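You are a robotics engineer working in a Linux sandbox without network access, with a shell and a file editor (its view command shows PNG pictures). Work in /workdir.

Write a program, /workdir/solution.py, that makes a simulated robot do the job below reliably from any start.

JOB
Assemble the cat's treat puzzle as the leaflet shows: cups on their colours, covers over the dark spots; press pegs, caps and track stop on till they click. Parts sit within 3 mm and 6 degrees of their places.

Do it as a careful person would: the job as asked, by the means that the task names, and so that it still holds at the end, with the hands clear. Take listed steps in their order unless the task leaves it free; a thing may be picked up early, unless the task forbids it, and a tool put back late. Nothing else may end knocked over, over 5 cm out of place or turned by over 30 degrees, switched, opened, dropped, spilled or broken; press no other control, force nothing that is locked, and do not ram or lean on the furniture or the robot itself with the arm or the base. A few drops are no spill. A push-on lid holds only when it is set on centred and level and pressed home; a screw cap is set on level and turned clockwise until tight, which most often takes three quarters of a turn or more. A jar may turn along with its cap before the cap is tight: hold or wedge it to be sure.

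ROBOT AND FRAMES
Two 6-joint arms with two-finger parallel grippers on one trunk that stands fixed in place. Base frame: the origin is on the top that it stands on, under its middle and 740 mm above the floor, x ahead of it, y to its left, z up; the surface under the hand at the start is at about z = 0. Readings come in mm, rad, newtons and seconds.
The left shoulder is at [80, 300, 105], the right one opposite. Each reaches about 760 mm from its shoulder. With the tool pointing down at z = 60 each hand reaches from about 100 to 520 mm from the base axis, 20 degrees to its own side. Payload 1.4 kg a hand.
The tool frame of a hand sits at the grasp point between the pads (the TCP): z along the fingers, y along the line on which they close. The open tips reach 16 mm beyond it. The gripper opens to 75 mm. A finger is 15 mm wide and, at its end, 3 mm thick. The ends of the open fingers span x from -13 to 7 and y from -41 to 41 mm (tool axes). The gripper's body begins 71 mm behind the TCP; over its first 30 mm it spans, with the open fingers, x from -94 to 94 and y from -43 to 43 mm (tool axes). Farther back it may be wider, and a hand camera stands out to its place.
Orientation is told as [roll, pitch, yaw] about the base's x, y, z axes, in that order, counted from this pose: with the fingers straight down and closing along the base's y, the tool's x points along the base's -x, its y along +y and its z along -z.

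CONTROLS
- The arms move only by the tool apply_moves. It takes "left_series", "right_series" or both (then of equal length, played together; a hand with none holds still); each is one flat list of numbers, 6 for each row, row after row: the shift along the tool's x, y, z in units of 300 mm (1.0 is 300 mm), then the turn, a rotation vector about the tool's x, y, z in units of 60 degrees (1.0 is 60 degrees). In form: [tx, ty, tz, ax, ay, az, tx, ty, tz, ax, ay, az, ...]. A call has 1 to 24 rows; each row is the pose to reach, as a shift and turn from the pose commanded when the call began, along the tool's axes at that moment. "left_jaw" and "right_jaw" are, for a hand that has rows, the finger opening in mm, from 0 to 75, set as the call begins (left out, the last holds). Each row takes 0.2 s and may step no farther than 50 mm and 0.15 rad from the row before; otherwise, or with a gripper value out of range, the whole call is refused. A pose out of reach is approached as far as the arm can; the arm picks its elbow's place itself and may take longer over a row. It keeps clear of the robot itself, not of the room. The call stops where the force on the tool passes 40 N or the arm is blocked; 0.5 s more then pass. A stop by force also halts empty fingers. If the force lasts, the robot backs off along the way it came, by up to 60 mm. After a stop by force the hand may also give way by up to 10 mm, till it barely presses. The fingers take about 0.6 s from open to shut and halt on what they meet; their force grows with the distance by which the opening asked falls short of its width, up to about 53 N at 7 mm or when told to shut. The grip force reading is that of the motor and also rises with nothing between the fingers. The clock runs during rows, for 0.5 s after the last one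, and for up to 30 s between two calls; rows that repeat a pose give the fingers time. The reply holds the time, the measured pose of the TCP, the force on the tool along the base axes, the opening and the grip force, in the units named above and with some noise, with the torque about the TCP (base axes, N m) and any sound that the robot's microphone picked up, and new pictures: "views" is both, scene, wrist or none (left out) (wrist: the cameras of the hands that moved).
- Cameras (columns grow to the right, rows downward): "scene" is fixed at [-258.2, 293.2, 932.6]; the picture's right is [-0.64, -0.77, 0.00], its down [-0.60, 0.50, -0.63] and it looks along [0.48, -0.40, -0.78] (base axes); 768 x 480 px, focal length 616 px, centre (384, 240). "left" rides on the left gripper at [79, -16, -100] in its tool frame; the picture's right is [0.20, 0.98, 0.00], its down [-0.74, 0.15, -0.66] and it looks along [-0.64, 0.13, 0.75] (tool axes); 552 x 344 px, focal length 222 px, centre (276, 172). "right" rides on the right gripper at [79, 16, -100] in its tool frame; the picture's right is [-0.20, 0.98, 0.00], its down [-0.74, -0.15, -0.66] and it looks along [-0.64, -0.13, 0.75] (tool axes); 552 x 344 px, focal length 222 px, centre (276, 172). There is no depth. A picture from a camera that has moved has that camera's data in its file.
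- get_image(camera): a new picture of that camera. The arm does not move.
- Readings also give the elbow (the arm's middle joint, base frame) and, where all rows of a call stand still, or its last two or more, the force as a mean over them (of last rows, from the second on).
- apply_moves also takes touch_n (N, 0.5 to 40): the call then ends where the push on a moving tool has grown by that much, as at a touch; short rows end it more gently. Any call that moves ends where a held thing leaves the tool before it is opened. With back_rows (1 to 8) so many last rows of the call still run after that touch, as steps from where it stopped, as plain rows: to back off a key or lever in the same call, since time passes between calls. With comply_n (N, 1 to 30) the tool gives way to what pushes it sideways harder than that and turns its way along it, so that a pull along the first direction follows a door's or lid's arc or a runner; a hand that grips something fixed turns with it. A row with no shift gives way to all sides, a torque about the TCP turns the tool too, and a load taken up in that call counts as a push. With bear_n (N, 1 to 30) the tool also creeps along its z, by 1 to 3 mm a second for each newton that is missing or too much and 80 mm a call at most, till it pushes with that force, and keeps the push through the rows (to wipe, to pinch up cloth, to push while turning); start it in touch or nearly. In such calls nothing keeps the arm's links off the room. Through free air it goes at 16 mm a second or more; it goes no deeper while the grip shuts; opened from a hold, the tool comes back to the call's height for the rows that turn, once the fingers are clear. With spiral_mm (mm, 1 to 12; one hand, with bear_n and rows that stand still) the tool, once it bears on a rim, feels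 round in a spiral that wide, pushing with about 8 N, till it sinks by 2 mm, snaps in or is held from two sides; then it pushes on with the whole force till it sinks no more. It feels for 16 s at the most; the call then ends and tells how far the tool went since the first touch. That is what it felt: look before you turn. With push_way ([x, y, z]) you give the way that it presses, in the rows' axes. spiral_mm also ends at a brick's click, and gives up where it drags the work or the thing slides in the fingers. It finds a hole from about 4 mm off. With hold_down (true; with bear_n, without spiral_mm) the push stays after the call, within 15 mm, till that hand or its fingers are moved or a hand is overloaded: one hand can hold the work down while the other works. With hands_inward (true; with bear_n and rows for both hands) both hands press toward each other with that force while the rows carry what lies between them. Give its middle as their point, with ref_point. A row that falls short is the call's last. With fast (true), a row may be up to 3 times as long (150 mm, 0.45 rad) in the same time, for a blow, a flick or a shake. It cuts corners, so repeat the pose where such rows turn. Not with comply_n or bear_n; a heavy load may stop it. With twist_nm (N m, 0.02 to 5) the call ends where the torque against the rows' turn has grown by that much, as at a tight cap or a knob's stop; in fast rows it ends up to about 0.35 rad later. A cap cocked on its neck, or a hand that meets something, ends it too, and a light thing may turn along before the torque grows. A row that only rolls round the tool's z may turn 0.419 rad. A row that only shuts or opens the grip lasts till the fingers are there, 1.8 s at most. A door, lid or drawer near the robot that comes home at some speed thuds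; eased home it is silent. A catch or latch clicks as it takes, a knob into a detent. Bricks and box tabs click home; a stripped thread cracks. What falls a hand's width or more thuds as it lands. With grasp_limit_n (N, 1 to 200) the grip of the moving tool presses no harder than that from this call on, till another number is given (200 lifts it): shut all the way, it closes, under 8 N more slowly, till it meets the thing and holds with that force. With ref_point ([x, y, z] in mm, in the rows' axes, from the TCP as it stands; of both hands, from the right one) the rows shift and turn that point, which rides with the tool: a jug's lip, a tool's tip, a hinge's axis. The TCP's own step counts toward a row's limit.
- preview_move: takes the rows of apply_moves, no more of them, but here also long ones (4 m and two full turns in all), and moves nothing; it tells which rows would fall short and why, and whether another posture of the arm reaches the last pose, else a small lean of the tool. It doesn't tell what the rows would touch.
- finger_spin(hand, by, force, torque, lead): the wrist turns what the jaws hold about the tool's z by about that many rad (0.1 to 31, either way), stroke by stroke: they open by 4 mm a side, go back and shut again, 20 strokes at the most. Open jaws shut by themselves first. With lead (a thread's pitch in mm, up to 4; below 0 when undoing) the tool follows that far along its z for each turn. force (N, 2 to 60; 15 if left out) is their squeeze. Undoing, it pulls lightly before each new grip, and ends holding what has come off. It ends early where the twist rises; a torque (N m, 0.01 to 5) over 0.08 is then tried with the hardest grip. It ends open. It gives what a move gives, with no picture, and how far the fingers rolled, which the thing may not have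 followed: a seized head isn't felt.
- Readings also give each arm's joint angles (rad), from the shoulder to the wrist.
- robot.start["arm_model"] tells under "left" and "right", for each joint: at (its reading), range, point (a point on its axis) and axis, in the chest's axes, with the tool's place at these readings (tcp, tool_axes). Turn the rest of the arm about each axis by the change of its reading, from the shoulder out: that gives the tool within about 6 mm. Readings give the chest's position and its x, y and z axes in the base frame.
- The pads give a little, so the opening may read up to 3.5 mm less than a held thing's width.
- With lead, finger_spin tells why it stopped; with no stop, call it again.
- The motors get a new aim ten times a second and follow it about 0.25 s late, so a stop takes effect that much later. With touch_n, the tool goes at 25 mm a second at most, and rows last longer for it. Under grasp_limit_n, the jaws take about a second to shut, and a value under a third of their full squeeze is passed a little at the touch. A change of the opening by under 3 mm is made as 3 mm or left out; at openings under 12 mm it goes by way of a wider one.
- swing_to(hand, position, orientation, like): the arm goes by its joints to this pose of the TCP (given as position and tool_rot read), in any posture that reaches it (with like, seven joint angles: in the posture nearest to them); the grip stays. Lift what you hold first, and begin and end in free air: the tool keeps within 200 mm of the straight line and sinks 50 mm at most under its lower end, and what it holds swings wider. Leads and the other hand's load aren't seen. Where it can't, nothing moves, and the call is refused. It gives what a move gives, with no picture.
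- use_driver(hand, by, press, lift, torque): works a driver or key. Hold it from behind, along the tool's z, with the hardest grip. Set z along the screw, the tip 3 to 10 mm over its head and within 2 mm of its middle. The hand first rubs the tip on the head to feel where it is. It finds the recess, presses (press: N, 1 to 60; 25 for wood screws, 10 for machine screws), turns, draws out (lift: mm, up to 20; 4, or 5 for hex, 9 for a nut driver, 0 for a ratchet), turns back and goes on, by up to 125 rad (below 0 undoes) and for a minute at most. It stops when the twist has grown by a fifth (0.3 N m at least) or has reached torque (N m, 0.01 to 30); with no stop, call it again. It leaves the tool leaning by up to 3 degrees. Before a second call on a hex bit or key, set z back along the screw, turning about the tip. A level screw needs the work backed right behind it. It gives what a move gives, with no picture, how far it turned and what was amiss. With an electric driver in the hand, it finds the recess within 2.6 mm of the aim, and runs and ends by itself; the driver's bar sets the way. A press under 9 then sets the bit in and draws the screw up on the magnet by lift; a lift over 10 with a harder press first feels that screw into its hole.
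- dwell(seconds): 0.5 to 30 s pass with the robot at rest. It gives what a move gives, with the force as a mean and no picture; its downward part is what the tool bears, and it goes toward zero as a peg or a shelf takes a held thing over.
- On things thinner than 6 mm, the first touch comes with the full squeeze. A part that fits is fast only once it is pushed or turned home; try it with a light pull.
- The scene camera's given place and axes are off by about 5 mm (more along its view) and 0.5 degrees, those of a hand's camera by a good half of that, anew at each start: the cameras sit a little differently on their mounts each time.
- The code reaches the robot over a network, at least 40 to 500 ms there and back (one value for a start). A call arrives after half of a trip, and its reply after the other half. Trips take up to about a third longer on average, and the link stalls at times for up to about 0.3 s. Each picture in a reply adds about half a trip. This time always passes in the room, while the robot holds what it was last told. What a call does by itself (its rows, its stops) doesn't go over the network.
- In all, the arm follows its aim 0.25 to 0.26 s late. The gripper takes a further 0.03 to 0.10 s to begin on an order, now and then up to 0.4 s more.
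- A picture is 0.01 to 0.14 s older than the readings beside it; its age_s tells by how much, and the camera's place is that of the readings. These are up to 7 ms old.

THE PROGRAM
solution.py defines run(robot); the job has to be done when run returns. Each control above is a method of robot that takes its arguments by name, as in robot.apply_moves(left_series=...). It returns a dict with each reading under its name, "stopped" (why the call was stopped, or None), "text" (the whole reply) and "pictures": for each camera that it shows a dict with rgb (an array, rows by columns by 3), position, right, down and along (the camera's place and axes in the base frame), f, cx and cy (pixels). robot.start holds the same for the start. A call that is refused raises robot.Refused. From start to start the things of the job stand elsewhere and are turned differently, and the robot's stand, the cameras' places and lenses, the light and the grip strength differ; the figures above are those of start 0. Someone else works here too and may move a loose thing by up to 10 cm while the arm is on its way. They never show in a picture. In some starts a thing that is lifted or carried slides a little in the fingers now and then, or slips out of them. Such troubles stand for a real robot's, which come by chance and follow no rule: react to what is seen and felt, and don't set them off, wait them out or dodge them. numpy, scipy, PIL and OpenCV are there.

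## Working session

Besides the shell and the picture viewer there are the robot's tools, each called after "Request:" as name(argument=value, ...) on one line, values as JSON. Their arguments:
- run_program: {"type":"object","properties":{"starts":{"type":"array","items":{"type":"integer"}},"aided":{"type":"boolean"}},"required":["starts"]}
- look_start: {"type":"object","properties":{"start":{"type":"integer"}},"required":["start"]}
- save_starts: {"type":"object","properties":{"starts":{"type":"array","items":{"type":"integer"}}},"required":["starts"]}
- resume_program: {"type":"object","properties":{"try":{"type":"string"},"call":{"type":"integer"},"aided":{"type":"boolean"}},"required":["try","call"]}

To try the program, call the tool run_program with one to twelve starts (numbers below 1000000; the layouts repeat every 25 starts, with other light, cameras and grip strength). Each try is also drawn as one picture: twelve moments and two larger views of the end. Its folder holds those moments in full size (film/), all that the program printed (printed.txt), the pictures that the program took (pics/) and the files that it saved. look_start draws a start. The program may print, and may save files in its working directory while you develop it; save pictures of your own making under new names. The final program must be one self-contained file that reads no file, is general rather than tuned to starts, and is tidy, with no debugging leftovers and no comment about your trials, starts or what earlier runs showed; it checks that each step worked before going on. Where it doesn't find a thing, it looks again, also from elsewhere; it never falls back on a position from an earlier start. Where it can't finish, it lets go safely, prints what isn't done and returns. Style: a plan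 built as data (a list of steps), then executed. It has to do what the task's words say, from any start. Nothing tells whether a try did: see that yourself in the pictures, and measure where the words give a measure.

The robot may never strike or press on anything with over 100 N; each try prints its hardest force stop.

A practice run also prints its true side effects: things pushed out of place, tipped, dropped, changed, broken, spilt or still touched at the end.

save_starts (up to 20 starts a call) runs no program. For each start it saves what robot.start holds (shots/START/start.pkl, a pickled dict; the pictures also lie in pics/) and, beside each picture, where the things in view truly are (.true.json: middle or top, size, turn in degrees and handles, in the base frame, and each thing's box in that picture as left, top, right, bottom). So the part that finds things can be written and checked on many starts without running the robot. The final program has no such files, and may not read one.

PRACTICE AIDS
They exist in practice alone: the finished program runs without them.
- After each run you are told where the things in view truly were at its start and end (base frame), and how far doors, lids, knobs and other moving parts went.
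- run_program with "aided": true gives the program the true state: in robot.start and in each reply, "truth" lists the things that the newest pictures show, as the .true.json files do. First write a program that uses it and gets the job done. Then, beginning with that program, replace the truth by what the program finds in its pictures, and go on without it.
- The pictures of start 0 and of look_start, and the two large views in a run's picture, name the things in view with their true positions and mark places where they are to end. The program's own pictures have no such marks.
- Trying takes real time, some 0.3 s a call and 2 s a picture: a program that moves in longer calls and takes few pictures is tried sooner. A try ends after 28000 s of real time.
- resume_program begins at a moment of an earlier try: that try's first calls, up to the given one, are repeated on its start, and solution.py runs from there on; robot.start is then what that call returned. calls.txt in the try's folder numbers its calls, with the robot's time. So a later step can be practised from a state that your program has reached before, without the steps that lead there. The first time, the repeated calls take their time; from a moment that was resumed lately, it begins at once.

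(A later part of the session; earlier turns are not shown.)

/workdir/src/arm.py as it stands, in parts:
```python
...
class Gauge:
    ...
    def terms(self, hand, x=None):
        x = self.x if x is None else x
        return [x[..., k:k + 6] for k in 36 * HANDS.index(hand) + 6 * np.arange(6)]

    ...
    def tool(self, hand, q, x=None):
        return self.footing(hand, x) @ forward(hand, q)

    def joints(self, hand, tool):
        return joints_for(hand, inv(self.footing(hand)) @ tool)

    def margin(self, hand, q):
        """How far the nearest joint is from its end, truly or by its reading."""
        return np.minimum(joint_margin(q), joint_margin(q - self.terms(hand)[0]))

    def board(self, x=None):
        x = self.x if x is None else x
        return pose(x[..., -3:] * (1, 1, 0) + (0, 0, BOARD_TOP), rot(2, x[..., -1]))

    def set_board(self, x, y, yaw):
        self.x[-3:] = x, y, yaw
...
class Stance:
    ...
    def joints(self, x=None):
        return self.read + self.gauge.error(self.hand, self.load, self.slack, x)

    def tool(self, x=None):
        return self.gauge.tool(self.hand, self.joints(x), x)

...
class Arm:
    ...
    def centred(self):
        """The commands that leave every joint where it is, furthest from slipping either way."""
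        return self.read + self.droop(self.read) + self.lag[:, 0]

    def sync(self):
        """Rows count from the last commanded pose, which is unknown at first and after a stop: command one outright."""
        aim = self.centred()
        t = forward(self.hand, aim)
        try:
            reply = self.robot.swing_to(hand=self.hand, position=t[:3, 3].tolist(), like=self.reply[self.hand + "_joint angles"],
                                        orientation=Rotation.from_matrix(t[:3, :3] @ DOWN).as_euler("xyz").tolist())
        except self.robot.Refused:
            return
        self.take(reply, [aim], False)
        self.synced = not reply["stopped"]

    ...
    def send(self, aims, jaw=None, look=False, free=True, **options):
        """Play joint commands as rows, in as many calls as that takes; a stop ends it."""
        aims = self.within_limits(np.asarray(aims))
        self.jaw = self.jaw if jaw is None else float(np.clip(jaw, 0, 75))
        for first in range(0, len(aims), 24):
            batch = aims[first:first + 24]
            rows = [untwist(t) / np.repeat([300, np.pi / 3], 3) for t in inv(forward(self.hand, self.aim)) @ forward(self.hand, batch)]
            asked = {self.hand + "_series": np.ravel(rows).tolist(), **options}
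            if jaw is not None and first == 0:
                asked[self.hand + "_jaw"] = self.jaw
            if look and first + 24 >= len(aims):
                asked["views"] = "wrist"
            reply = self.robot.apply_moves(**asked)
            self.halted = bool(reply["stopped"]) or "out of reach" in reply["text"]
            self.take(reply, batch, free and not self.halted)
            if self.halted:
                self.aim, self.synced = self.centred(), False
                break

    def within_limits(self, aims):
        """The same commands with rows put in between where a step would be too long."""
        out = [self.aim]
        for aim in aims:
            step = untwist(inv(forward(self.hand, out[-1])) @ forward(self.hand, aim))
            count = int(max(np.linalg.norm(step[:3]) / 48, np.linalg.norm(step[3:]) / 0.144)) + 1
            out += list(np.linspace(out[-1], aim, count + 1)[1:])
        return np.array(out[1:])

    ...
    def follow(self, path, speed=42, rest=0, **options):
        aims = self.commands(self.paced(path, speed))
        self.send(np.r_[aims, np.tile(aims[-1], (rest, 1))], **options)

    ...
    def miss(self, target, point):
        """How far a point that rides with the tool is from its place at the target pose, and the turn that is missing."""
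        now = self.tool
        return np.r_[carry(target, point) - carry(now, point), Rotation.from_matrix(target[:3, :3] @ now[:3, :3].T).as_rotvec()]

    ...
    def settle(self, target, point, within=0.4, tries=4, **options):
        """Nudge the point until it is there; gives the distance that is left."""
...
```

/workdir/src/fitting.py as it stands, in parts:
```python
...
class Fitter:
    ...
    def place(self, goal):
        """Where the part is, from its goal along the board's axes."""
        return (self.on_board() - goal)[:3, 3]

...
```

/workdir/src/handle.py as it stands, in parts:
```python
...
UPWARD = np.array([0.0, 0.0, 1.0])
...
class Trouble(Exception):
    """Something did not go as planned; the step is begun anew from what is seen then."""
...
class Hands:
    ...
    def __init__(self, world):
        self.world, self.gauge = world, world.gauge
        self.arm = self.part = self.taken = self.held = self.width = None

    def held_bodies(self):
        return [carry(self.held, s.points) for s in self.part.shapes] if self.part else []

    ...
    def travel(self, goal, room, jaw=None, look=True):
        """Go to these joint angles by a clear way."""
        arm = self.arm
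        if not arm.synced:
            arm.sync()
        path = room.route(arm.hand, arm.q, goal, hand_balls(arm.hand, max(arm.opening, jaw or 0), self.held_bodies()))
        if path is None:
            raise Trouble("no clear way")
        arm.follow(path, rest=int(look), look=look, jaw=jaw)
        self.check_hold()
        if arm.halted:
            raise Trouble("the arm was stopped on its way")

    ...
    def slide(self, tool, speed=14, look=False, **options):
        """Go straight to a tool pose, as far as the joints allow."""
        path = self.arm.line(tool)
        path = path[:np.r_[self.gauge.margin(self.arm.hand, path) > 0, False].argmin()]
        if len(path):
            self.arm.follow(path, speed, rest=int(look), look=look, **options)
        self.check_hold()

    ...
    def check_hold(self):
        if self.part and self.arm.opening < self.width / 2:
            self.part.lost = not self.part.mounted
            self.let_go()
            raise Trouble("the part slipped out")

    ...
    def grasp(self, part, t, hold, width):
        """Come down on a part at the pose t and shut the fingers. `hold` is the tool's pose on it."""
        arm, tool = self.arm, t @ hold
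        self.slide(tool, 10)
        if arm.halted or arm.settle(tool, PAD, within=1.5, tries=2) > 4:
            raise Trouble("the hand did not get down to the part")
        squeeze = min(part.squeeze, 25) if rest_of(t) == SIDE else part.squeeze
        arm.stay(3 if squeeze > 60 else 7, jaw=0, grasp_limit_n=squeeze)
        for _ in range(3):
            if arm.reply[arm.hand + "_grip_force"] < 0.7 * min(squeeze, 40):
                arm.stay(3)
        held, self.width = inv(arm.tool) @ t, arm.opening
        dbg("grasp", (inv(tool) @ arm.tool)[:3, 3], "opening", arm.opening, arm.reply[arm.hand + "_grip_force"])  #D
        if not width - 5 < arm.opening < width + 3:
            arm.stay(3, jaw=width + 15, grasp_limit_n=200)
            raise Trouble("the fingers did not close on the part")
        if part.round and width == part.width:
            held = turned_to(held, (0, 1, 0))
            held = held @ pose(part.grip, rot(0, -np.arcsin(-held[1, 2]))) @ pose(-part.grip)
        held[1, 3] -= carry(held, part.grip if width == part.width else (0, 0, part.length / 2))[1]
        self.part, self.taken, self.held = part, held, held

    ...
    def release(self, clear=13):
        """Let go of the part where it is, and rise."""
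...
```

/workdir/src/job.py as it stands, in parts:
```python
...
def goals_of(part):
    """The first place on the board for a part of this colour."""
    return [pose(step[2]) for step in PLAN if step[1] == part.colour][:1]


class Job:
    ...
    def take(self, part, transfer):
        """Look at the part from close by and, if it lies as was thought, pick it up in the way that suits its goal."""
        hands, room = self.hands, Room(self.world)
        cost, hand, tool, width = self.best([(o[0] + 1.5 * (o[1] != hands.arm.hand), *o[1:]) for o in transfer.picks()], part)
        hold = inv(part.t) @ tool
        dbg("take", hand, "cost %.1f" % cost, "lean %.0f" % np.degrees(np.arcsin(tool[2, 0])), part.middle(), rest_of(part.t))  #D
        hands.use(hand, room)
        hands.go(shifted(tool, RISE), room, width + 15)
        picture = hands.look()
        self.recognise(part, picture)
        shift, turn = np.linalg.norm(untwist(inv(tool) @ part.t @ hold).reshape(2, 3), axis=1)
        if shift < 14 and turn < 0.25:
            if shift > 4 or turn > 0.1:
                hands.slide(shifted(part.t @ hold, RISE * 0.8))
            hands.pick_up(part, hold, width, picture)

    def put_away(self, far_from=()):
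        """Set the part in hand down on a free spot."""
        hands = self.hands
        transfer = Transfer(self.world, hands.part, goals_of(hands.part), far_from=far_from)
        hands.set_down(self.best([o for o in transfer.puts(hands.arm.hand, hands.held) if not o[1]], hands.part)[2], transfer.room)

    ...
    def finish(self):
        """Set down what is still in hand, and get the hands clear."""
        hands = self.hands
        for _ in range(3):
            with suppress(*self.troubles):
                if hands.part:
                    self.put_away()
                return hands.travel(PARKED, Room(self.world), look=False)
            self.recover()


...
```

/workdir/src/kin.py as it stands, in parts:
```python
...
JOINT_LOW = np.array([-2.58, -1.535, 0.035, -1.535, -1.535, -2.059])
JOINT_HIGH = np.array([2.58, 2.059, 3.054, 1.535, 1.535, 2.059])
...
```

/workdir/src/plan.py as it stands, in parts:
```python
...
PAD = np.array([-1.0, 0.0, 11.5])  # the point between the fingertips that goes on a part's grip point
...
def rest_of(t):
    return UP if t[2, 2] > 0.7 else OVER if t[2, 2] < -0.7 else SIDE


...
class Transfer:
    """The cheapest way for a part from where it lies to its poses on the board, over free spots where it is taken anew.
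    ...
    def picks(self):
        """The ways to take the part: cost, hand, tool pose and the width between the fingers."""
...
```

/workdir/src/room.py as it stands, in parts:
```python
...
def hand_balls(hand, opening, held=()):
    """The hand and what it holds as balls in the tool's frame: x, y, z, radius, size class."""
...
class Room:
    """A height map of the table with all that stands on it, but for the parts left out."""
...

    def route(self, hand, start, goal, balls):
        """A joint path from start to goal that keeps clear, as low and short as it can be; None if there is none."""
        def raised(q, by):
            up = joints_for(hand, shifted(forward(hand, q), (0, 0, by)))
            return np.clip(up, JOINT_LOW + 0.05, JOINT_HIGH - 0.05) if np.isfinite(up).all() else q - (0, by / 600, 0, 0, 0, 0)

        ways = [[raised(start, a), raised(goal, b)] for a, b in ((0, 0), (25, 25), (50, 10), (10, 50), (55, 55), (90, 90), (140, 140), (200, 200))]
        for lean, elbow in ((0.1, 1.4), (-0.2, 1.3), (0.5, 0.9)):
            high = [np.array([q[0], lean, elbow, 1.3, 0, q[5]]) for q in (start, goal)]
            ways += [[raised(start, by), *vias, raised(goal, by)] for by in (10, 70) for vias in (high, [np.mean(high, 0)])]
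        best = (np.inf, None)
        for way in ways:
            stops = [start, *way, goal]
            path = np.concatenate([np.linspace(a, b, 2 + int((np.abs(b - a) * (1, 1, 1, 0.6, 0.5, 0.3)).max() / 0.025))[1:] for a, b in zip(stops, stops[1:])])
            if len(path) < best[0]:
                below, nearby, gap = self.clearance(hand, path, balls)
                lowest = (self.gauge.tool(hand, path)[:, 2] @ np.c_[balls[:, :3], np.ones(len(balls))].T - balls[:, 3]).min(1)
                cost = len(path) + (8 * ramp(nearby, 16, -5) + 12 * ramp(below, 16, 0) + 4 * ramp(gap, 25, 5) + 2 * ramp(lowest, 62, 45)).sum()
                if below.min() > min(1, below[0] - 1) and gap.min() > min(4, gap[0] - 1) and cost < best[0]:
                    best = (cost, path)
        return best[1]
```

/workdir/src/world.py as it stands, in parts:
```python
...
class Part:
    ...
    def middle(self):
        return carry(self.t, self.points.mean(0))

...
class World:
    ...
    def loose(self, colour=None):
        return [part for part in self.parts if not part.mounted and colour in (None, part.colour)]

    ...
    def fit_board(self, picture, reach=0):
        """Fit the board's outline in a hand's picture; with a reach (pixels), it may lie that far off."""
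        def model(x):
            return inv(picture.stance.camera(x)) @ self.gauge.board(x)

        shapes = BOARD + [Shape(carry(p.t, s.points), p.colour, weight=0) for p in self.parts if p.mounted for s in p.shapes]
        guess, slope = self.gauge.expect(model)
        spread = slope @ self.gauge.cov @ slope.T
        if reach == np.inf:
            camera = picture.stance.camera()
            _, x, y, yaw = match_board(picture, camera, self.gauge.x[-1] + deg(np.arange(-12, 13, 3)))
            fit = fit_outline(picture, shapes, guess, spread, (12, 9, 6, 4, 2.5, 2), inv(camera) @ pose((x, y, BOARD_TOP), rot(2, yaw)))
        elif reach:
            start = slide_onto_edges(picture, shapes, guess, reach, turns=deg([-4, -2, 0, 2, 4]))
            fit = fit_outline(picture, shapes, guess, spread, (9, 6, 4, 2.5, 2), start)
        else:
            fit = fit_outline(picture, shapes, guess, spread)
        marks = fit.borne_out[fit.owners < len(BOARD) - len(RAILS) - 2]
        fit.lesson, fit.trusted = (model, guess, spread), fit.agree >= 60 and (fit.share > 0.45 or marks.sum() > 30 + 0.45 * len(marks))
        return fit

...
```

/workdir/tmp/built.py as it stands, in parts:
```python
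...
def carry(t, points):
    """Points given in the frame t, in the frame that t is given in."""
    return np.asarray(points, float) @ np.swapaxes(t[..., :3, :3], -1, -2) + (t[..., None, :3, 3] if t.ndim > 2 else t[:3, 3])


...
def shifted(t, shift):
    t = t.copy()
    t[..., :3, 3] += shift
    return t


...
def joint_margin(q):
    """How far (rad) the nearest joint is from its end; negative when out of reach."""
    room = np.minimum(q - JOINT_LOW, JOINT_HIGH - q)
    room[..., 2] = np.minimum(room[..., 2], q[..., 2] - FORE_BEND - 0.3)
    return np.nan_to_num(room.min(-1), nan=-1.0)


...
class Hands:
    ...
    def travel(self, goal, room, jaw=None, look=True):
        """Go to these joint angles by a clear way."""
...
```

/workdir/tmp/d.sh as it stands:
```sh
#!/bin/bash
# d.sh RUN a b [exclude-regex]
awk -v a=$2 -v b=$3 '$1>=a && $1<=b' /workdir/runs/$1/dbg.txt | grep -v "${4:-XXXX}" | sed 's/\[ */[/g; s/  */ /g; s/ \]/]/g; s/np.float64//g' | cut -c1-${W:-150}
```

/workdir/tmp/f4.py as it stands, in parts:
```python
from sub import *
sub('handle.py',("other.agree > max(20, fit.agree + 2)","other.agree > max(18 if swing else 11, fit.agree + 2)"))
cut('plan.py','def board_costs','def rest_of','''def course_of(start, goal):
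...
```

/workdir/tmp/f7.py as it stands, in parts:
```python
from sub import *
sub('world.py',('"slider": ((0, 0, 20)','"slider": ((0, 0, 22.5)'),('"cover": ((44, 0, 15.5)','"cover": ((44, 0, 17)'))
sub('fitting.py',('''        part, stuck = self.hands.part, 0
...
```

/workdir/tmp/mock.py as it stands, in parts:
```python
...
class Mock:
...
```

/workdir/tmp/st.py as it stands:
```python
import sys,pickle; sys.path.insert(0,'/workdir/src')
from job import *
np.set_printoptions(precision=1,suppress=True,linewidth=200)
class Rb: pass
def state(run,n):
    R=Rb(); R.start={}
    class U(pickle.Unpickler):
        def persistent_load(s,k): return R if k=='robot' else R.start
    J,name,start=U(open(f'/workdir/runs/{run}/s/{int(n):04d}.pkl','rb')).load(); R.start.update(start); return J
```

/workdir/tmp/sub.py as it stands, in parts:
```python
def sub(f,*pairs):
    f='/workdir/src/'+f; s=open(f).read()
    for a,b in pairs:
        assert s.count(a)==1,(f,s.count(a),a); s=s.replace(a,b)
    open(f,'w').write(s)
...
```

View /workdir/tmp/a.png

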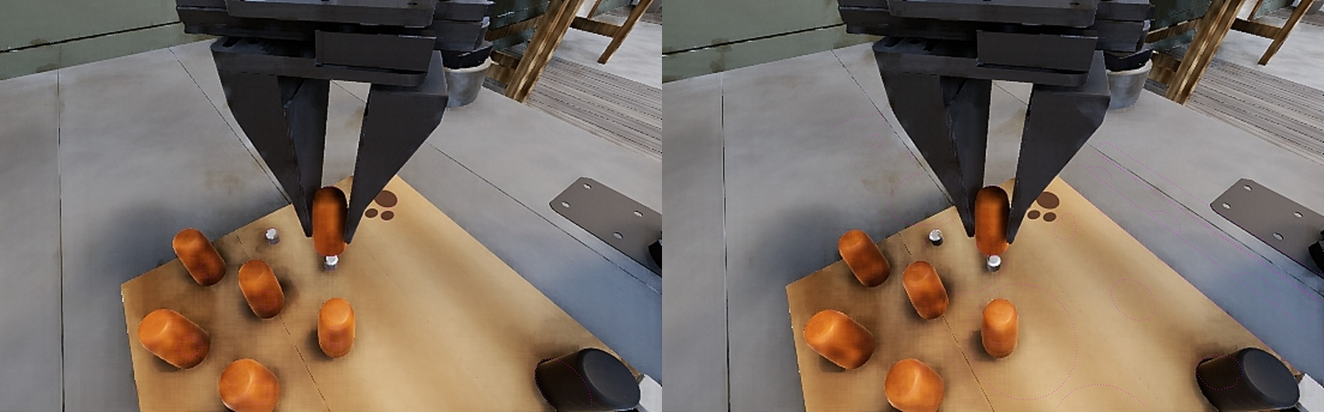

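```bash
cd /workdir/tmp; cat sub.py | head -20; python - <<'E'
from sub import *
sub('arm.py',
('''        return np.minimum(joint_margin(q), joint_margin(q - self.terms(hand)[0]))
''','''        return np.minimum(joint_margin(q), joint_margin(q - self.terms(hand)[0]))

    def in_range(self, hand, q, margin):
        """The nearest posture that keeps this margin."""
        offset = self.terms(hand)[0]
        return np.clip(q, JOINT_LOW + np.maximum(offset, 0) + margin, JOINT_HIGH + np.minimum(offset, 0) - margin)
'''),
('''        aims = self.within_limits(np.asarray(aims))
''','''        aims = self.short_steps(np.clip(aims, JOINT_LOW + 0.008, JOINT_HIGH - 0.008))
'''),
('def within_limits(self','def short_steps(self'),
('''        aim = self.centred()
        t = forward''','''        aim = np.clip(self.centred(), JOINT_LOW + 0.008, JOINT_HIGH - 0.008)
        t = forward'''))
sub('room.py',
('''    def route(self, hand, start, goal, balls):
        """A joint path from start to goal that keeps clear, as low and short as it can be; None if there is none."""''',
'''    def route(self, hand, start, goal, balls, detour=0):
        """A joint path from start to goal that keeps clear, as low and short as it can be but for a detour; None if there is none."""'''),
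('np.clip(up, JOINT_LOW + 0.05, JOINT_HIGH - 0.05) if','self.gauge.in_range(hand, up, 0.04) if'),
('for way in ways:','for way in ways[3 * detour % len(ways):]:'))
sub('handle.py',
('''self.held = self.width = None
''','''self.held = self.width = None
        self.detour = 0
'''),
('''        path = room.route(arm.hand, arm.q, goal, hand_balls(arm.hand, max(arm.opening, jaw or 0), self.held_bodies()))
        if path is None:
            raise Trouble("no clear way")
        arm.follow(path, rest=int(look), look=look, jaw=jaw)
        self.check_hold()
''','''        path = room.route(arm.hand, arm.q, goal, hand_balls(arm.hand, max(arm.opening, jaw or 0), self.held_bodies()), self.detour)
        if path is None:
            self.detour = 0
            raise Trouble("no clear way")
        arm.follow(path, rest=int(look), look=look, jaw=jaw)
        self.check_hold()
        self.detour = (self.detour + 1) * arm.halted
'''),
('''        if arm.halted or arm.settle(tool, PAD, within=1.5, tries=2) > 4:
''','''        if arm.halted or arm.settle(tool, PAD, within=1.5, tries=2) > 3 and arm.settle(tool, PAD, within=3, tries=2) > 4:
            dbg("miss", arm.miss(tool, PAD))  #D
'''))
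sub('world.py',
('''        fit.lesson, fit.trusted = (model, guess, spread), fit.agree >= 60 and (fit.share > 0.45 or marks.sum() > 30 + 0.45 * len(marks))
''','''        fit.lesson = (model, guess, spread)
        fit.trusted = fit.agree >= 60 and (fit.share > 0.45 or marks.sum() > 30 + 0.45 * len(marks)) or fit.agree >= 25 and fit.share > 0.72
'''))
sub('job.py',
('''        if shift < 14 and turn < 0.25:
''','''        gauge = self.world.gauge
        if shift < 14 and turn < 0.25 and gauge.margin(hand, gauge.joints(hand, part.t @ hold)) > 0.02:
'''),
('''        for _ in range(3):
            with suppress(*self.troubles):
                if hands.part:
                    self.put_away()
''','''        for attempt in range(7):
            with suppress(*self.troubles):
                if hands.part and attempt < 4:
                    self.put_away()
                elif hands.part:
                    hands.slide(shifted(hands.arm.tool, -hands.arm.tool[2, 3] * UPWARD), touch_n=10)
                    hands.release()
'''))
E
cat mock.py | head -40; cat ../src/see.py | sed -n 100,231p
```

```text
def sub(f,*pairs):
    f='/workdir/src/'+f; s=open(f).read()
    for a,b in pairs:
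        assert s.count(a)==1,(f,s.count(a),a); s=s.replace(a,b)
    open(f,'w').write(s)
def cut(f,a,b,new):
    f='/workdir/src/'+f; s=open(f).read(); i=s.index(a); j=s.index(b,i) if b else len(s)
    open(f,'w').write(s[:i]+new+s[j:])
"kinematic mock: smoke-test motion code"
from st import *
class Mock:
    class Refused(Exception): pass
    def __init__(s,J): s.J=J; s.start=J.world.robot.start
    def apply_moves(s,**k):
        h='left' if 'left_series' in k else 'right'; a=s.J.world.arms[h]; r=np.reshape(k[h+'_series'],(-1,6)); assert len(r)<=24 and np.isfinite(r).all()
        aim=joints_for(h,forward(h,a.aim)@twist(r[-1]*np.repeat([300,np.pi/3],3))); t=forward(h,aim-a.droop(aim)); o=dict(a.reply)
        o.update({h+'_position':t[:3,3],h+'_tool_rot':Rotation.from_matrix(t[:3,:3]@DOWN).as_euler('xyz'),'stopped':None,'text':''}); print('rows',len(r),t[:3,3]); return o
def block(xs, ys, zs):
    return np.array([(x, y, z) for x in xs for y in ys for z in zs], float)


def outline(picture, shapes, t, hidden, spacing=2.5):
    """Visible outline samples of the shapes at the pose t: points in their frame, image normals, shape numbers."""
    bodies = [carry(t, s.points) for s in shapes]
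    count = picture.cover([b for b, s in zip(bodies, shapes) if s.solid])
    points, normals, owners = [np.zeros((0, 3))], [np.zeros((0, 2))], [np.zeros(0, int)]
    for n, (shape, body) in enumerate(zip(shapes, bodies)):
        if shape.weight == 0 or body[:, 2].min() < 10:
            continue
        order, corners = picture.hull(body)
        if len(order) < 3 or (corners.max(0) < 0).any() or (corners.min(0) > (picture.width, picture.height)).any():
            continue
        step = np.roll(corners, -1, 0) - corners
        length = np.maximum(np.linalg.norm(step, axis=1), 1e-6)
        ends = np.cumsum(length)
        along = np.linspace(0, ends[-1], int(np.clip(ends[-1] / spacing, 8, 260)), endpoint=False)
        k = np.searchsorted(ends, along, side="right")
        a, b = order[k], order[(k + 1) % len(order)]
        part = 1 - (ends[k] - along) / length[k]
        part = part * body[a, 2] / np.maximum(part * body[a, 2] + (1 - part) * body[b, 2], 1e-6)
        p = shape.points[a] + part[:, None] * (shape.points[b] - shape.points[a])
        normal = np.c_[step[k, 1], -step[k, 0]] / length[k, None]
        pixels = picture.project(carry(t, p))
        keep = picture.inside(pixels, 3) & (picture.at(hidden, pixels) == 0)
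        keep &= picture.at(count, pixels + 2.2 * normal) == 0
        if not shape.solid:
            keep &= picture.at(count, pixels - 2.0 * normal) == 0
        points.append(p[keep])
        normals.append(normal[keep])
        owners.append(np.full(keep.sum(), n))
    return np.concatenate(points), np.concatenate(normals), np.concatenate(owners)


def edge_scores(picture, shapes, pixels, normals, owners, reach):
    """For steps of half a pixel along each normal: how well an edge of the expected colours fits there."""
    steps = np.arange(-2 * reach - 4, 2 * reach + 5) / 2
    rgb = picture.sample(pixels[:, None] + steps[:, None] * normals[:, None])
    hsv = hsv_of(rgb)
    slope = np.linalg.norm(rgb[:, 5:-3] - rgb[:, 3:-5], axis=-1) / (0.25 + (hsv[:, :-8, 2] + hsv[:, 8:, 2]) / 2)
    fits = np.zeros(slope.shape, np.float32)
    kinds = [(s.colour, s.around) for s in shapes]
    for colour, around in set(kinds):
        rows = np.array([k == (colour, around) for k in kinds])[owners]
        inner, outer = hsv[rows, :-8], hsv[rows, 8:]
        like = likeness(hsv[rows], colour) if colour else None
        if colour is None:
            fit = 0.4
        elif colour in ("brown", "black"):
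            fit = like[:, :-8] * ramp(inner[..., 2] / (outer[..., 2] + 1e-3), 0.85, 0.68)
        elif colour == "white" and around is None:
            lighter = np.maximum(ramp(inner[..., 2] - outer[..., 2], 0.0, 0.06), ramp(outer[..., 1] - inner[..., 1], 0.1, 0.2))
            fit = like[:, :-8] * np.maximum(lighter, 0.3)
        else:
            fit = np.maximum(like[:, :-8] * (1 - 0.9 * like[:, 8:]), 0.3 * (reach <= 2 and around is None))
        fits[rows] = fit * (likeness(outer, around) if around else 1)
    return steps[4:-4], slope, fits


def find_edges(picture, shapes, pixels, normals, owners, reach):
    """The offset along each normal to its best edge, and how good that edge is."""
    steps, slope, fits = edge_scores(picture, shapes, pixels, normals, owners, reach)
    peak = np.zeros(slope.shape, bool)
    peak[:, 1:-1] = (slope[:, 1:-1] >= slope[:, :-2]) & (slope[:, 1:-1] > slope[:, 2:])
    quality = np.sqrt(ramp(slope, 0.015, 0.25)) * fits * peak
    best = np.clip((quality * (1 - 0.45 * (steps / reach) ** 2)).argmax(1), 1, len(steps) - 2)
    rows = np.arange(len(best))
    before, here, after = slope[rows, best - 1], slope[rows, best], slope[rows, best + 1]
    fine = np.clip(0.5 * (before - after) / np.minimum(before - 2 * here + after, -1e-6), -0.5, 0.5)
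    return steps[best] + fine / 2, quality[rows, best]


class Fit:
    """A fitted pose in the camera's frame, its covariance (own frame), and how much of the outline bears it out."""

    def __init__(self, t, cov, borne_out, owners):
        self.t, self.cov, self.borne_out, self.owners = t, cov, borne_out, owners
        self.agree, self.seen = int(borne_out.sum()), len(owners)
        self.share = self.agree / max(self.seen, 1)


def fit_outline(picture, shapes, guess, spread, reaches=(6, 4, 2.5, 2), start=None, hidden=None, noise=1.2):
    """Move the shapes onto their edges; `spread` is the guess's covariance. Blur may widen all outlines alike."""
    hidden = picture.hidden if hidden is None else hidden
    prior = np.diag([0.4 ** -2] * 7)
    prior[:6, :6] = np.linalg.inv(spread)
    t, wider = (guess if start is None else start), 0.0
    weights = np.array([s.weight for s in shapes])
    for reach in reaches:
        points, normals, owners = outline(picture, shapes, t, hidden)
        seen = len(points)
        if seen < 6:
            return Fit(t, spread, np.zeros(seen, bool), owners)
        pixels = picture.project(carry(t, points))
        offsets, quality = find_edges(picture, shapes, pixels, normals, owners, reach)
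        edges = pixels + offsets[:, None] * normals
        for width in (reach, reach / 2, max(reach / 4, 0.5)):
            seen_at = carry(t, points)
            miss = ((edges - picture.project(seen_at)) * normals).sum(1) - wider
            pull = np.c_[normals, -(normals * seen_at[:, :2]).sum(1) / seen_at[:, 2]] * (picture.f / seen_at[:, 2:]) @ t[:3, :3]
            jacobian = np.c_[pull, np.cross(points, pull), np.ones(seen)]
            w = weights[owners] * ramp(quality, 0.05, 0.6) / (1 + (miss / width) ** 2) ** 2 / noise ** 2
            info = prior + jacobian.T @ (w[:, None] * jacobian)
            step = np.linalg.solve(info, jacobian.T @ (w * miss) - prior @ np.r_[untwist(inv(guess) @ t), wider])
            t, wider = t @ twist(step[:6]), wider + step[6]
    return Fit(t, np.linalg.inv(info)[:6, :6], (np.abs(miss) < 1.1) & (quality > 0.15), owners)


def slide_onto_edges(picture, shapes, t, reach, hidden=None, turns=(0.0,)):
    """Shift and turn the shapes across the picture, by up to `reach` pixels, to where their outline fits best."""
    points, normals, owners = outline(picture, shapes, t, picture.hidden if hidden is None else hidden, 3.5)
    if len(points) < 6:
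        return t
    seen_at = carry(t, points)
    pixels = picture.project(seen_at)
    _, slope, fits = edge_scores(picture, shapes, pixels, normals, owners, reach)
    quality = cv2.GaussianBlur((np.sqrt(ramp(slope, 0.015, 0.25)) * fits).astype(np.float32), (11, 1), 1 + reach / 10)
    line = np.linspace(-reach, reach, 2 * min(int(reach), 14) + 1)
    shifts = np.stack(np.meshgrid(line, line), -1).reshape(-1, 2)
    shifts = shifts[np.hypot(*shifts.T) <= reach]
    middle = seen_at.mean(0)
    options = []
    for turn in turns:
        turned = pose(middle) @ twist(np.r_[0, 0, 0, turn * unit(middle)]) @ pose(-middle)
        flow = picture.project(carry(turned, seen_at)) - pixels
        index = np.clip(np.round(2 * (shifts @ normals.T + (flow * normals).sum(1) + reach)).astype(int), 0, 4 * reach)
        total = quality[np.arange(len(points)), index].sum(1)
        options.append((total.max(), shifts[total.argmax()], turned))
    _, shift, turned = max(options, key=lambda o: o[0])
    return shifted(turned @ t, np.r_[shift * middle[2] / picture.f, 0])
```

```bash
cd /workdir; cat dev_stub.py; cmp dev_stub.py solution.py; cd tmp; sed -i 's/^class Rb: pass/class Rb: pass\nimport __main__\nclass Refused(Exception): pass\n__main__.Refused=Refused/' st.py; python - <<'E'
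from mock import *
J=state('022_start14',138); M=Mock(J)
for a in J.world.arms.values(): a.robot=M; a.synced=True
J.world.robot=M
H=J.hands; room=Room(J.world)
H.detour=2
H.travel(PARKED,room,look=False); print(H.detour)
J.finish()
E
(for i in $(seq 1 400); do free -m | awk 'NR==2{print $3}'; sleep 10; done > /workdir/tmp/mem.txt 2>&1 &)
```

```text
import sys; sys.path.insert(0,'/workdir/src')
import debug, job
run=job.run
rows 18 [318.9 303.3 385.7]
0
rows 1 [321.1 298.4 383.7]
```

Request:
run_program(starts=[14,17,18,19,20,21], aided=true)

```text
start 14: the program ran to its end; ended at 1091 s after 512 calls; force stops 0; side effects: none; picture: runs/023_start14/film.png
truly, at the start (base frame, mm): puzzle board middle [325.0, 100.0, 23.0], turned -90.0 degrees; red treat cup middle [339.0, 509.0, 22.0], turned 172.0 degrees; yellow treat cup middle [90.0, 136.0, 22.0], turned -100.0 degrees; green treat cup middle [314.0, 396.0, 22.0], turned -24.0 degrees; blue treat cup middle [230.0, 610.0, 22.0], turned -72.0 degrees; teal slider middle [490.0, 124.0, 16.0], turned 48.0 degrees; teal slider middle [155.0, -12.0, 16.0], turned 174.0 degrees; teal slider middle [248.0, -231.0, 16.0], turned 30.0 degrees; swivel cover middle [550.0, 507.0, 13.0], turned -174.0 degrees; swivel cover middle [160.0, 321.0, 13.0], turned -161.0 degrees; track stop middle [467.0, -109.0, 10.0], turned -106.0 degrees; pivot cap middle [246.0, 407.0, 9.0], turned 153.0 degrees; pivot cap middle [193.0, 442.0, 9.0], turned 87.0 degrees; orange peg middle [394.0, -137.0, 8.0], turned 22.0 degrees; orange peg middle [265.0, -160.0, 8.0], turned 83.0 degrees; orange peg middle [236.0, -348.0, 8.0], turned 52.0 degrees
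truly, at the end (base frame, mm): puzzle board middle [325.0, 100.0, 23.0], turned -90.0 degrees; red treat cup middle [339.0, 509.0, 22.0], turned 172.0 degrees; yellow treat cup middle [90.0, 136.0, 22.0], turned -100.0 degrees; green treat cup middle [314.0, 396.0, 22.0], turned -24.0 degrees; blue treat cup middle [230.0, 610.0, 22.0], turned -72.0 degrees; teal slider middle [262.0, 228.0, 46.0], turned -90.0 degrees; teal slider middle [261.0, 183.0, 46.0], turned 90.0 degrees; teal slider middle [261.0, 137.0, 46.0], turned 90.0 degrees; swivel cover middle [326.0, 127.0, 43.0], turned -90.0 degrees; swivel cover middle [325.0, 227.0, 43.0], turned -90.0 degrees; track stop middle [261.0, 90.0, 37.0], turned -135.0 degrees; pivot cap middle [325.0, 250.0, 48.0], turned -73.0 degrees; pivot cap middle [325.0, 150.0, 48.0], turned -3.0 degrees; orange peg middle [357.0, -22.0, 49.0], turned -39.0 degrees; orange peg middle [378.0, -58.0, 49.0], turned 90.0 degrees; orange peg middle [336.0, 15.0, 49.0], turned 151.0 degrees
peg 4: there is no way to take the part
peg 4: there is no way to take the part
peg 7: there is no way to take the part
peg 7: there is no way to take the part
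peg 7: there is no way to take the part
peg 7: there is no way to take the part
peg 7: there is no way to take the part
peg 7: there is no way to take the part
peg 7: there is no way to take the part
peg 7: there is no way to take the part
peg 7: there is no way to take the part
peg 7: there is no way to take the part
peg 7: there is no way to take the part
peg 7: there is no way to take the part
not done: peg 7, red cup, yellow cup, green cup, blue cup

start 17: the program ran to its end; ended at 457 s after 137 calls; force stops 0; side effects: none; picture: runs/023_start17/film.png
truly, at the start (base frame, mm): puzzle board middle [325.0, -200.0, 23.0], turned -90.0 degrees; red treat cup middle [105.0, 33.0, 22.0], turned -1.0 degrees; yellow treat cup middle [386.0, 138.0, 22.0], turned -134.0 degrees; green treat cup middle [313.0, 304.0, 22.0], turned 36.0 degrees; teal slider middle [254.0, -693.0, 16.0], turned 39.0 degrees; teal slider middle [139.0, -431.0, 16.0], turned -143.0 degrees; teal slider middle [415.0, -558.0, 16.0], turned -67.0 degrees; swivel cover middle [166.0, 219.0, 13.0], turned 71.0 degrees; swivel cover middle [564.0, 146.0, 13.0], turned 61.0 degrees; track stop middle [337.0, -460.0, 10.0], turned 157.0 degrees; pivot cap middle [468.0, 36.0, 9.0], turned 63.0 degrees; pivot cap middle [231.0, 163.0, 9.0], turned -63.0 degrees; orange peg middle [465.0, -428.0, 8.0], turned -4.0 degrees; orange peg middle [477.0, -221.0, 8.0], turned 1.0 degrees; orange peg middle [515.0, -633.0, 8.0], turned 58.0 degrees; orange peg middle [508.0, -526.0, 8.0], turned 26.0 degrees
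truly, at the end (base frame, mm): puzzle board middle [325.0, -200.0, 23.0], turned -90.0 degrees; red treat cup middle [105.0, 33.0, 22.0], turned -1.0 degrees; yellow treat cup middle [386.0, 138.0, 22.0], turned -134.0 degrees; green treat cup middle [313.0, 304.0, 22.0], turned 36.0 degrees; blue treat cup middle [157.0, -209.0, 22.0], turned 152.0 degrees; teal slider middle [262.0, -162.0, 46.0], turned 90.0 degrees; teal slider middle [261.0, -73.0, 46.0], turned -90.0 degrees; teal slider middle [261.0, -117.0, 46.0], turned 90.0 degrees; swivel cover middle [166.0, 219.0, 13.0], turned 71.0 degrees; swivel cover middle [564.0, 146.0, 13.0], turned 61.0 degrees; track stop middle [307.0, -394.0, 10.0], turned 102.0 degrees; pivot cap middle [468.0, 36.0, 9.0], turned 63.0 degrees; pivot cap middle [231.0, 163.0, 9.0], turned -63.0 degrees; orange peg middle [465.0, -428.0, 8.0], turned -4.0 degrees; orange peg middle [477.0, -221.0, 8.0], turned 1.0 degrees; orange peg middle [515.0, -633.0, 8.0], turned 58.0 degrees
track stop: the part slipped out
track stop: there is no way to take the part
track stop: there is no way to take the part
track stop: there is no way to take the part
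track stop: there is no way to take the part
track stop: there is no way to take the part
track stop: there is no way to take the part
track stop: there is no way to take the part
track stop: there is no way to take the part
track stop: there is no way to take the part
track stop: there is no way to take the part
track stop: there is no way to take the part
not done: track stop, cover 1, cover 2, cap 1, cap 2, peg 1, peg 2, peg 3, peg 4, peg 5, peg 6, peg 7, red cup, yellow cup, green cup, blue cup

start 18: the program ran to its end; ended at 574 s after 236 calls; force stops 0; side effects: none; picture: runs/023_start18/film.png
truly, at the start (base frame, mm): puzzle board middle [325.0, -299.0, 23.0], turned -88.0 degrees; red treat cup middle [70.0, 78.0, 22.0], turned -42.0 degrees; yellow treat cup middle [276.0, -9.0, 22.0], turned -25.0 degrees; green treat cup middle [508.0, -37.0, 22.0], turned -92.0 degrees; blue treat cup middle [177.0, 70.0, 22.0], turned -58.0 degrees; teal slider middle [359.0, -574.0, 16.0], turned -155.0 degrees; teal slider middle [316.0, -757.0, 16.0], turned 89.0 degrees; teal slider middle [125.0, -564.0, 16.0], turned -30.0 degrees; swivel cover middle [446.0, 36.0, 13.0], turned 18.0 degrees; swivel cover middle [78.0, -106.0, 13.0], turned -104.0 degrees; track stop middle [479.0, -262.0, 10.0], turned -50.0 degrees; pivot cap middle [469.0, 104.0, 9.0], turned -118.0 degrees; pivot cap middle [443.0, 189.0, 9.0], turned 108.0 degrees; orange peg middle [396.0, -725.0, 8.0], turned 69.0 degrees; orange peg middle [276.0, -512.0, 8.0], turned 10.0 degrees; orange peg middle [362.0, -654.0, 8.0], turned -85.0 degrees
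truly, at the end (base frame, mm): puzzle board middle [325.0, -298.0, 23.0], turned -88.0 degrees; red treat cup middle [70.0, 78.0, 22.0], turned -42.0 degrees; yellow treat cup middle [276.0, -9.0, 22.0], turned -25.0 degrees; green treat cup middle [508.0, -37.0, 22.0], turned -92.0 degrees; blue treat cup middle [177.0, 70.0, 22.0], turned -58.0 degrees; teal slider middle [255.0, -174.0, 46.0], turned -88.0 degrees; teal slider middle [257.0, -217.0, 46.0], turned -88.0 degrees; teal slider middle [275.0, -316.0, 46.0], turned 180.0 degrees; swivel cover middle [446.0, 36.0, 13.0], turned 18.0 degrees; swivel cover middle [78.0, -106.0, 13.0], turned -104.0 degrees; track stop middle [479.0, -262.0, 10.0], turned -50.0 degrees; pivot cap middle [469.0, 104.0, 9.0], turned -118.0 degrees; pivot cap middle [443.0, 189.0, 9.0], turned 108.0 degrees; orange peg middle [396.0, -725.0, 8.0], turned 69.0 degrees; orange peg middle [362.0, -654.0, 8.0], turned -85.0 degrees; orange peg middle [146.0, -641.0, 8.0], turned 25.0 degrees
slider 3: the part is not where it was
slider 3: the part has shifted in the fingers
slider 3: the part is still off its place
slider 3: the hand did not get down to the part
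slider 3: the hand did not get down to the part
slider 3: the part is still off its place
slider 3: the part is still off its place
slider 3: the part is still off its place
slider 3: the part is still off its place
slider 3: the hand did not get down to the part
slider 3: the part is still off its place
slider 3: the part is still off its place
not done: slider 3, track stop, cover 1, cover 2, cap 1, cap 2, peg 1, peg 2, peg 3, peg 4, peg 5, peg 6, peg 7, red cup, yellow cup, green cup, blue cup

start 19: the program ran to its end; ended at 1347 s after 655 calls; force stops 0; side effects: none; picture: runs/023_start19/film.png
truly, at the start (base frame, mm): puzzle board middle [190.0, -14.0, 23.0], turned 100.0 degrees; red treat cup middle [329.0, 274.0, 22.0], turned 93.0 degrees; yellow treat cup middle [204.0, 258.0, 22.0], turned -13.0 degrees; green treat cup middle [572.0, 318.0, 22.0], turned 129.0 degrees; blue treat cup middle [483.0, 315.0, 22.0], turned 53.0 degrees; teal slider middle [369.0, 112.0, 16.0], turned -130.0 degrees; teal slider middle [427.0, 12.0, 16.0], turned -168.0 degrees; teal slider middle [414.0, -363.0, 16.0], turned -178.0 degrees; swivel cover middle [313.0, 369.0, 13.0], turned 173.0 degrees; swivel cover middle [465.0, 464.0, 13.0], turned 139.0 degrees; track stop middle [390.0, -436.0, 10.0], turned 173.0 degrees; pivot cap middle [360.0, 185.0, 9.0], turned -19.0 degrees; pivot cap middle [361.0, 35.0, 9.0], turned -87.0 degrees; orange peg middle [443.0, -118.0, 8.0], turned 5.0 degrees; orange peg middle [297.0, -362.0, 8.0], turned -11.0 degrees; orange peg middle [399.0, -51.0, 8.0], turned -31.0 degrees
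truly, at the end (base frame, mm): puzzle board middle [190.0, -14.0, 23.0], turned 100.0 degrees; red treat cup middle [153.0, -169.0, 38.0], turned 133.0 degrees; yellow treat cup middle [143.0, -111.0, 38.0], turned 8.0 degrees; green treat cup middle [133.0, -51.0, 38.0], turned -170.0 degrees; blue treat cup middle [121.0, 8.0, 38.0], turned 170.0 degrees; teal slider middle [261.0, -41.0, 46.0], turned -79.0 degrees; teal slider middle [268.0, -84.0, 46.0], turned -80.0 degrees; teal slider middle [276.0, -129.0, 46.0], turned -80.0 degrees; swivel cover middle [213.0, -140.0, 43.0], turned 100.0 degrees; swivel cover middle [195.0, -41.0, 43.0], turned 100.0 degrees; track stop middle [251.0, 7.0, 37.0], turned 105.0 degrees; pivot cap middle [199.0, -63.0, 48.0], turned 22.0 degrees; pivot cap middle [217.0, -162.0, 48.0], turned -139.0 degrees; orange peg middle [110.0, 132.0, 49.0], turned -167.0 degrees; orange peg middle [123.0, 61.0, 49.0], turned 159.0 degrees; orange peg middle [137.0, 100.0, 49.0], turned -130.0 degrees
red cup: the part is not seated
blue cup: the board is not in sight
the puzzle is assembled

start 20: the program ran to its end; ended at 416 s after 128 calls; force stops 0; side effects: none; picture: runs/023_start20/film.png
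truly, at the start (base frame, mm): puzzle board middle [322.0, -295.0, 23.0], turned -93.0 degrees; red treat cup middle [442.0, 1.0, 22.0], turned 30.0 degrees; yellow treat cup middle [121.0, -174.0, 22.0], turned -178.0 degrees; green treat cup middle [98.0, -80.0, 22.0], turned -167.0 degrees; blue treat cup middle [349.0, -21.0, 22.0], turned 117.0 degrees; teal slider middle [107.0, -638.0, 16.0], turned -144.0 degrees; teal slider middle [451.0, -557.0, 16.0], turned -173.0 degrees; teal slider middle [352.0, -712.0, 16.0], turned -95.0 degrees; swivel cover middle [380.0, 131.0, 13.0], turned 69.0 degrees; swivel cover middle [122.0, 5.0, 13.0], turned -22.0 degrees; track stop middle [543.0, -671.0, 10.0], turned -77.0 degrees; pivot cap middle [246.0, 168.0, 9.0], turned -117.0 degrees; pivot cap middle [418.0, -79.0, 9.0], turned -161.0 degrees; orange peg middle [100.0, -481.0, 8.0], turned -28.0 degrees; orange peg middle [438.0, -688.0, 8.0], turned -38.0 degrees; orange peg middle [249.0, -582.0, 8.0], turned 37.0 degrees
truly, at the end (base frame, mm): puzzle board middle [322.0, -295.0, 23.0], turned -93.0 degrees; red treat cup middle [442.0, 1.0, 22.0], turned 30.0 degrees; yellow treat cup middle [121.0, -174.0, 22.0], turned -178.0 degrees; green treat cup middle [98.0, -80.0, 22.0], turned -167.0 degrees; blue treat cup middle [349.0, -21.0, 22.0], turned 117.0 degrees; teal slider middle [263.0, -208.0, 46.0], turned 87.0 degrees; teal slider middle [266.0, -162.0, 46.0], turned -93.0 degrees; teal slider middle [260.0, -252.0, 46.0], turned -93.0 degrees; swivel cover middle [380.0, 131.0, 13.0], turned 69.0 degrees; swivel cover middle [122.0, 5.0, 13.0], turned -22.0 degrees; track stop middle [543.0, -671.0, 10.0], turned -77.0 degrees;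 pivot cap middle [246.0, 168.0, 9.0], turned -117.0 degrees; pivot cap middle [418.0, -79.0, 9.0], turned -161.0 degrees; orange peg middle [438.0, -688.0, 8.0], turned -38.0 degrees; orange peg middle [249.0, -582.0, 8.0], turned 37.0 degrees; orange peg middle [178.0, -593.0, 8.0], turned 15.0 degrees
track stop: there is no way to take the part
track stop: there is no way to take the part
track stop: there is no way to take the part
track stop: there is no way to take the part
track stop: there is no way to take the part
track stop: there is no way to take the part
track stop: there is no way to take the part
track stop: there is no way to take the part
track stop: there is no way to take the part
track stop: there is no way to take the part
track stop: there is no way to take the part
track stop: there is no way to take the part
not done: track stop, cover 1, cover 2, cap 1, cap 2, peg 1, peg 2, peg 3, peg 4, peg 5, peg 6, peg 7, red cup, yellow cup, green cup, blue cup

start 21: the program ran to its end; ended at 1130 s after 550 calls; force stops 1, the hardest at 40 N; side effects: none; picture: runs/023_start21/film.png
truly, at the start (base frame, mm): puzzle board middle [322.0, 307.0, 23.0], turned -90.0 degrees; red treat cup middle [80.0, 700.0, 22.0], turned -46.0 degrees; yellow treat cup middle [269.0, 563.0, 22.0], turned -78.0 degrees; green treat cup middle [452.0, 694.0, 22.0], turned -134.0 degrees; blue treat cup middle [68.0, 535.0, 22.0], turned 131.0 degrees; teal slider middle [128.0, -92.0, 16.0], turned 59.0 degrees; teal slider middle [330.0, 63.0, 16.0], turned 103.0 degrees; swivel cover middle [580.0, 552.0, 13.0], turned 49.0 degrees; swivel cover middle [175.0, 549.0, 13.0], turned -135.0 degrees; track stop middle [491.0, 330.0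, 10.0], turned -164.0 degrees; pivot cap middle [140.0, 374.0, 9.0], turned -92.0 degrees; pivot cap middle [497.0, 432.0, 9.0], turned -8.0 degrees; orange peg middle [478.0, 238.0, 8.0], turned -91.0 degrees; orange peg middle [177.0, 266.0, 8.0], turned -62.0 degrees; orange peg middle [335.0, -72.0, 8.0], turned -31.0 degrees; orange peg middle [344.0, -124.0, 8.0], turned 25.0 degrees
truly, at the end (base frame, mm): puzzle board middle [322.0, 308.0, 23.0], turned -90.0 degrees; red treat cup middle [80.0, 700.0, 22.0], turned -46.0 degrees; yellow treat cup middle [269.0, 563.0, 22.0], turned -78.0 degrees; green treat cup middle [452.0, 694.0, 22.0], turned -134.0 degrees; blue treat cup middle [68.0, 535.0, 22.0], turned 131.0 degrees; teal slider middle [258.0, 345.0, 46.0], turned -90.0 degrees; teal slider middle [258.0, 390.0, 46.0], turned 90.0 degrees; teal slider middle [258.0, 436.0, 46.0], turned -90.0 degrees; swivel cover middle [322.0, 335.0, 43.0], turned -90.0 degrees; swivel cover middle [322.0, 435.0, 43.0], turned -90.0 degrees; track stop middle [258.0, 297.0, 37.0], turned 107.0 degrees; pivot cap middle [322.0, 458.0, 48.0], turned -34.0 degrees; pivot cap middle [322.0, 358.0, 48.0], turned -8.0 degrees; orange peg middle [312.0, 186.0, 49.0], turned 104.0 degrees; orange peg middle [354.0, 186.0, 49.0], turned 98.0 degrees; orange peg middle [177.0, 266.0, 8.0], turned -62.0 degrees
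peg 1: there is no way to take the part
peg 1: there is no way to take the part
peg 6: the board is not in sight
peg 6: the board is not in sight
peg 6: the board is not in sight
peg 7: there is no way to take the part
peg 7: there is no way to take the part
peg 7: there is no way to take the part
peg 7: there is no way to take the part
peg 7: there is no way to take the part
peg 7: there is no way to take the part
peg 7: there is no way to take the part
peg 7: there is no way to take the part
peg 7: there is no way to take the part
peg 7: there is no way to take the part
peg 7: there is no way to take the part
peg 7: there is no way to take the part
not done: peg 7, red cup, yellow cup, green cup, blue cup
```

```bash
cd /workdir/tmp; sort -n mem.txt | tail -1; cat > why.py <<'E'
from st import *
import glob
def last(run): return int(sorted(glob.glob(f'/workdir/runs/{run}/s/*.pkl'))[-1][-8:-4])
def why(J,part):
    T=Transfer(J.world,part,goals_of(part)); rest=rest_of(part.t)
    turn = np.arctan2(*part.t[1::-1, 2 if rest == SIDE else 0]); place=carry(part.t, part.grip)[None]
    print(part.kind,part.middle(),'axis %.0f'%np.degrees(turn),'rest',rest,'picks',len(T.picks()),'r',[round(np.linalg.norm(place[0,:2]-b)) for b in ARM_BASE.values()],'az',[round(np.degrees(np.arctan2(*(place[0,:2]-b)[::-1]))) for b in ARM_BASE.values()])
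    return T,turn,place
if __name__=='__main__':
  for s in (14,17,20,21):
    run=f'023_start{s}'; J=state(run,last(run))
    for p in J.world.loose():
        if p.kind in('peg','stop') and not Transfer(J.world,p,goals_of(p)).picks(): print(s,end=' '); why(J,p)
E
python why.py
```

```text
2305
14 peg [ 117.3 -220.9    8.4] axis 122 rest 1 picks 0 r [526, 97] az [-84, 53]
20 peg [ 123.1 -359.9    8.3] axis 83 rest 1 picks 0 r [665, 88] az [-85, -45]
20 stop [ 542.2 -670.2    9.6] axis 103 rest 1 picks 0 r [1075, 601] az [-63, -37]
21 peg [180.4 264.8   8.3] axis -61 rest 1 picks 0 r [124, 579] az [-16, 78]
```

```bash
cd /workdir/tmp; W=170 ./d.sh 023_start17 105 140 | head -40; grep -n "=====\|TROUBLE" ../runs/023_start18/dbg.txt | cut -c1-100 | head -8
```

```text
105 search black [(array([315., -391., 10.]), (0.02))]
108 search black [(array([315., -391., 10.]), (0.02))]
110 search black [(array([311., -394., 10.]), (0.33))]
112 search black [(array([311., -394., 10.]), (0.33))]
112 search black [(array([311., -394., 10.]), (0.33))]
112 search black [(array([311., -394., 10.]), (0.33))]
114 search black [(array([310., -397., 10.]), (0.66))]
114 TROUBLE there is no way to take the part
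116 TROUBLE there is no way to take the part
118 TROUBLE there is no way to take the part
120 TROUBLE there is no way to take the part
122 TROUBLE there is no way to take the part
124 TROUBLE there is no way to take the part
126 TROUBLE there is no way to take the part
128 TROUBLE there is no way to take the part
130 TROUBLE there is no way to take the part
132 TROUBLE there is no way to take the part
134 TROUBLE there is no way to take the part
137 END clock 457 cpu 153
15:39 ===== slider 1 clock 151 cpu 31
52:57 ===== slider 2 clock 211 cpu 35
86:79 ===== slider 3 clock 262 cpu 40
92:83 TROUBLE the part is not where it was
101:93 TROUBLE the part has shifted in the fingers
160:122 TROUBLE the part is still off its place
164:130 TROUBLE the hand did not get down to the part
168:138 TROUBLE the hand did not get down to the part
```

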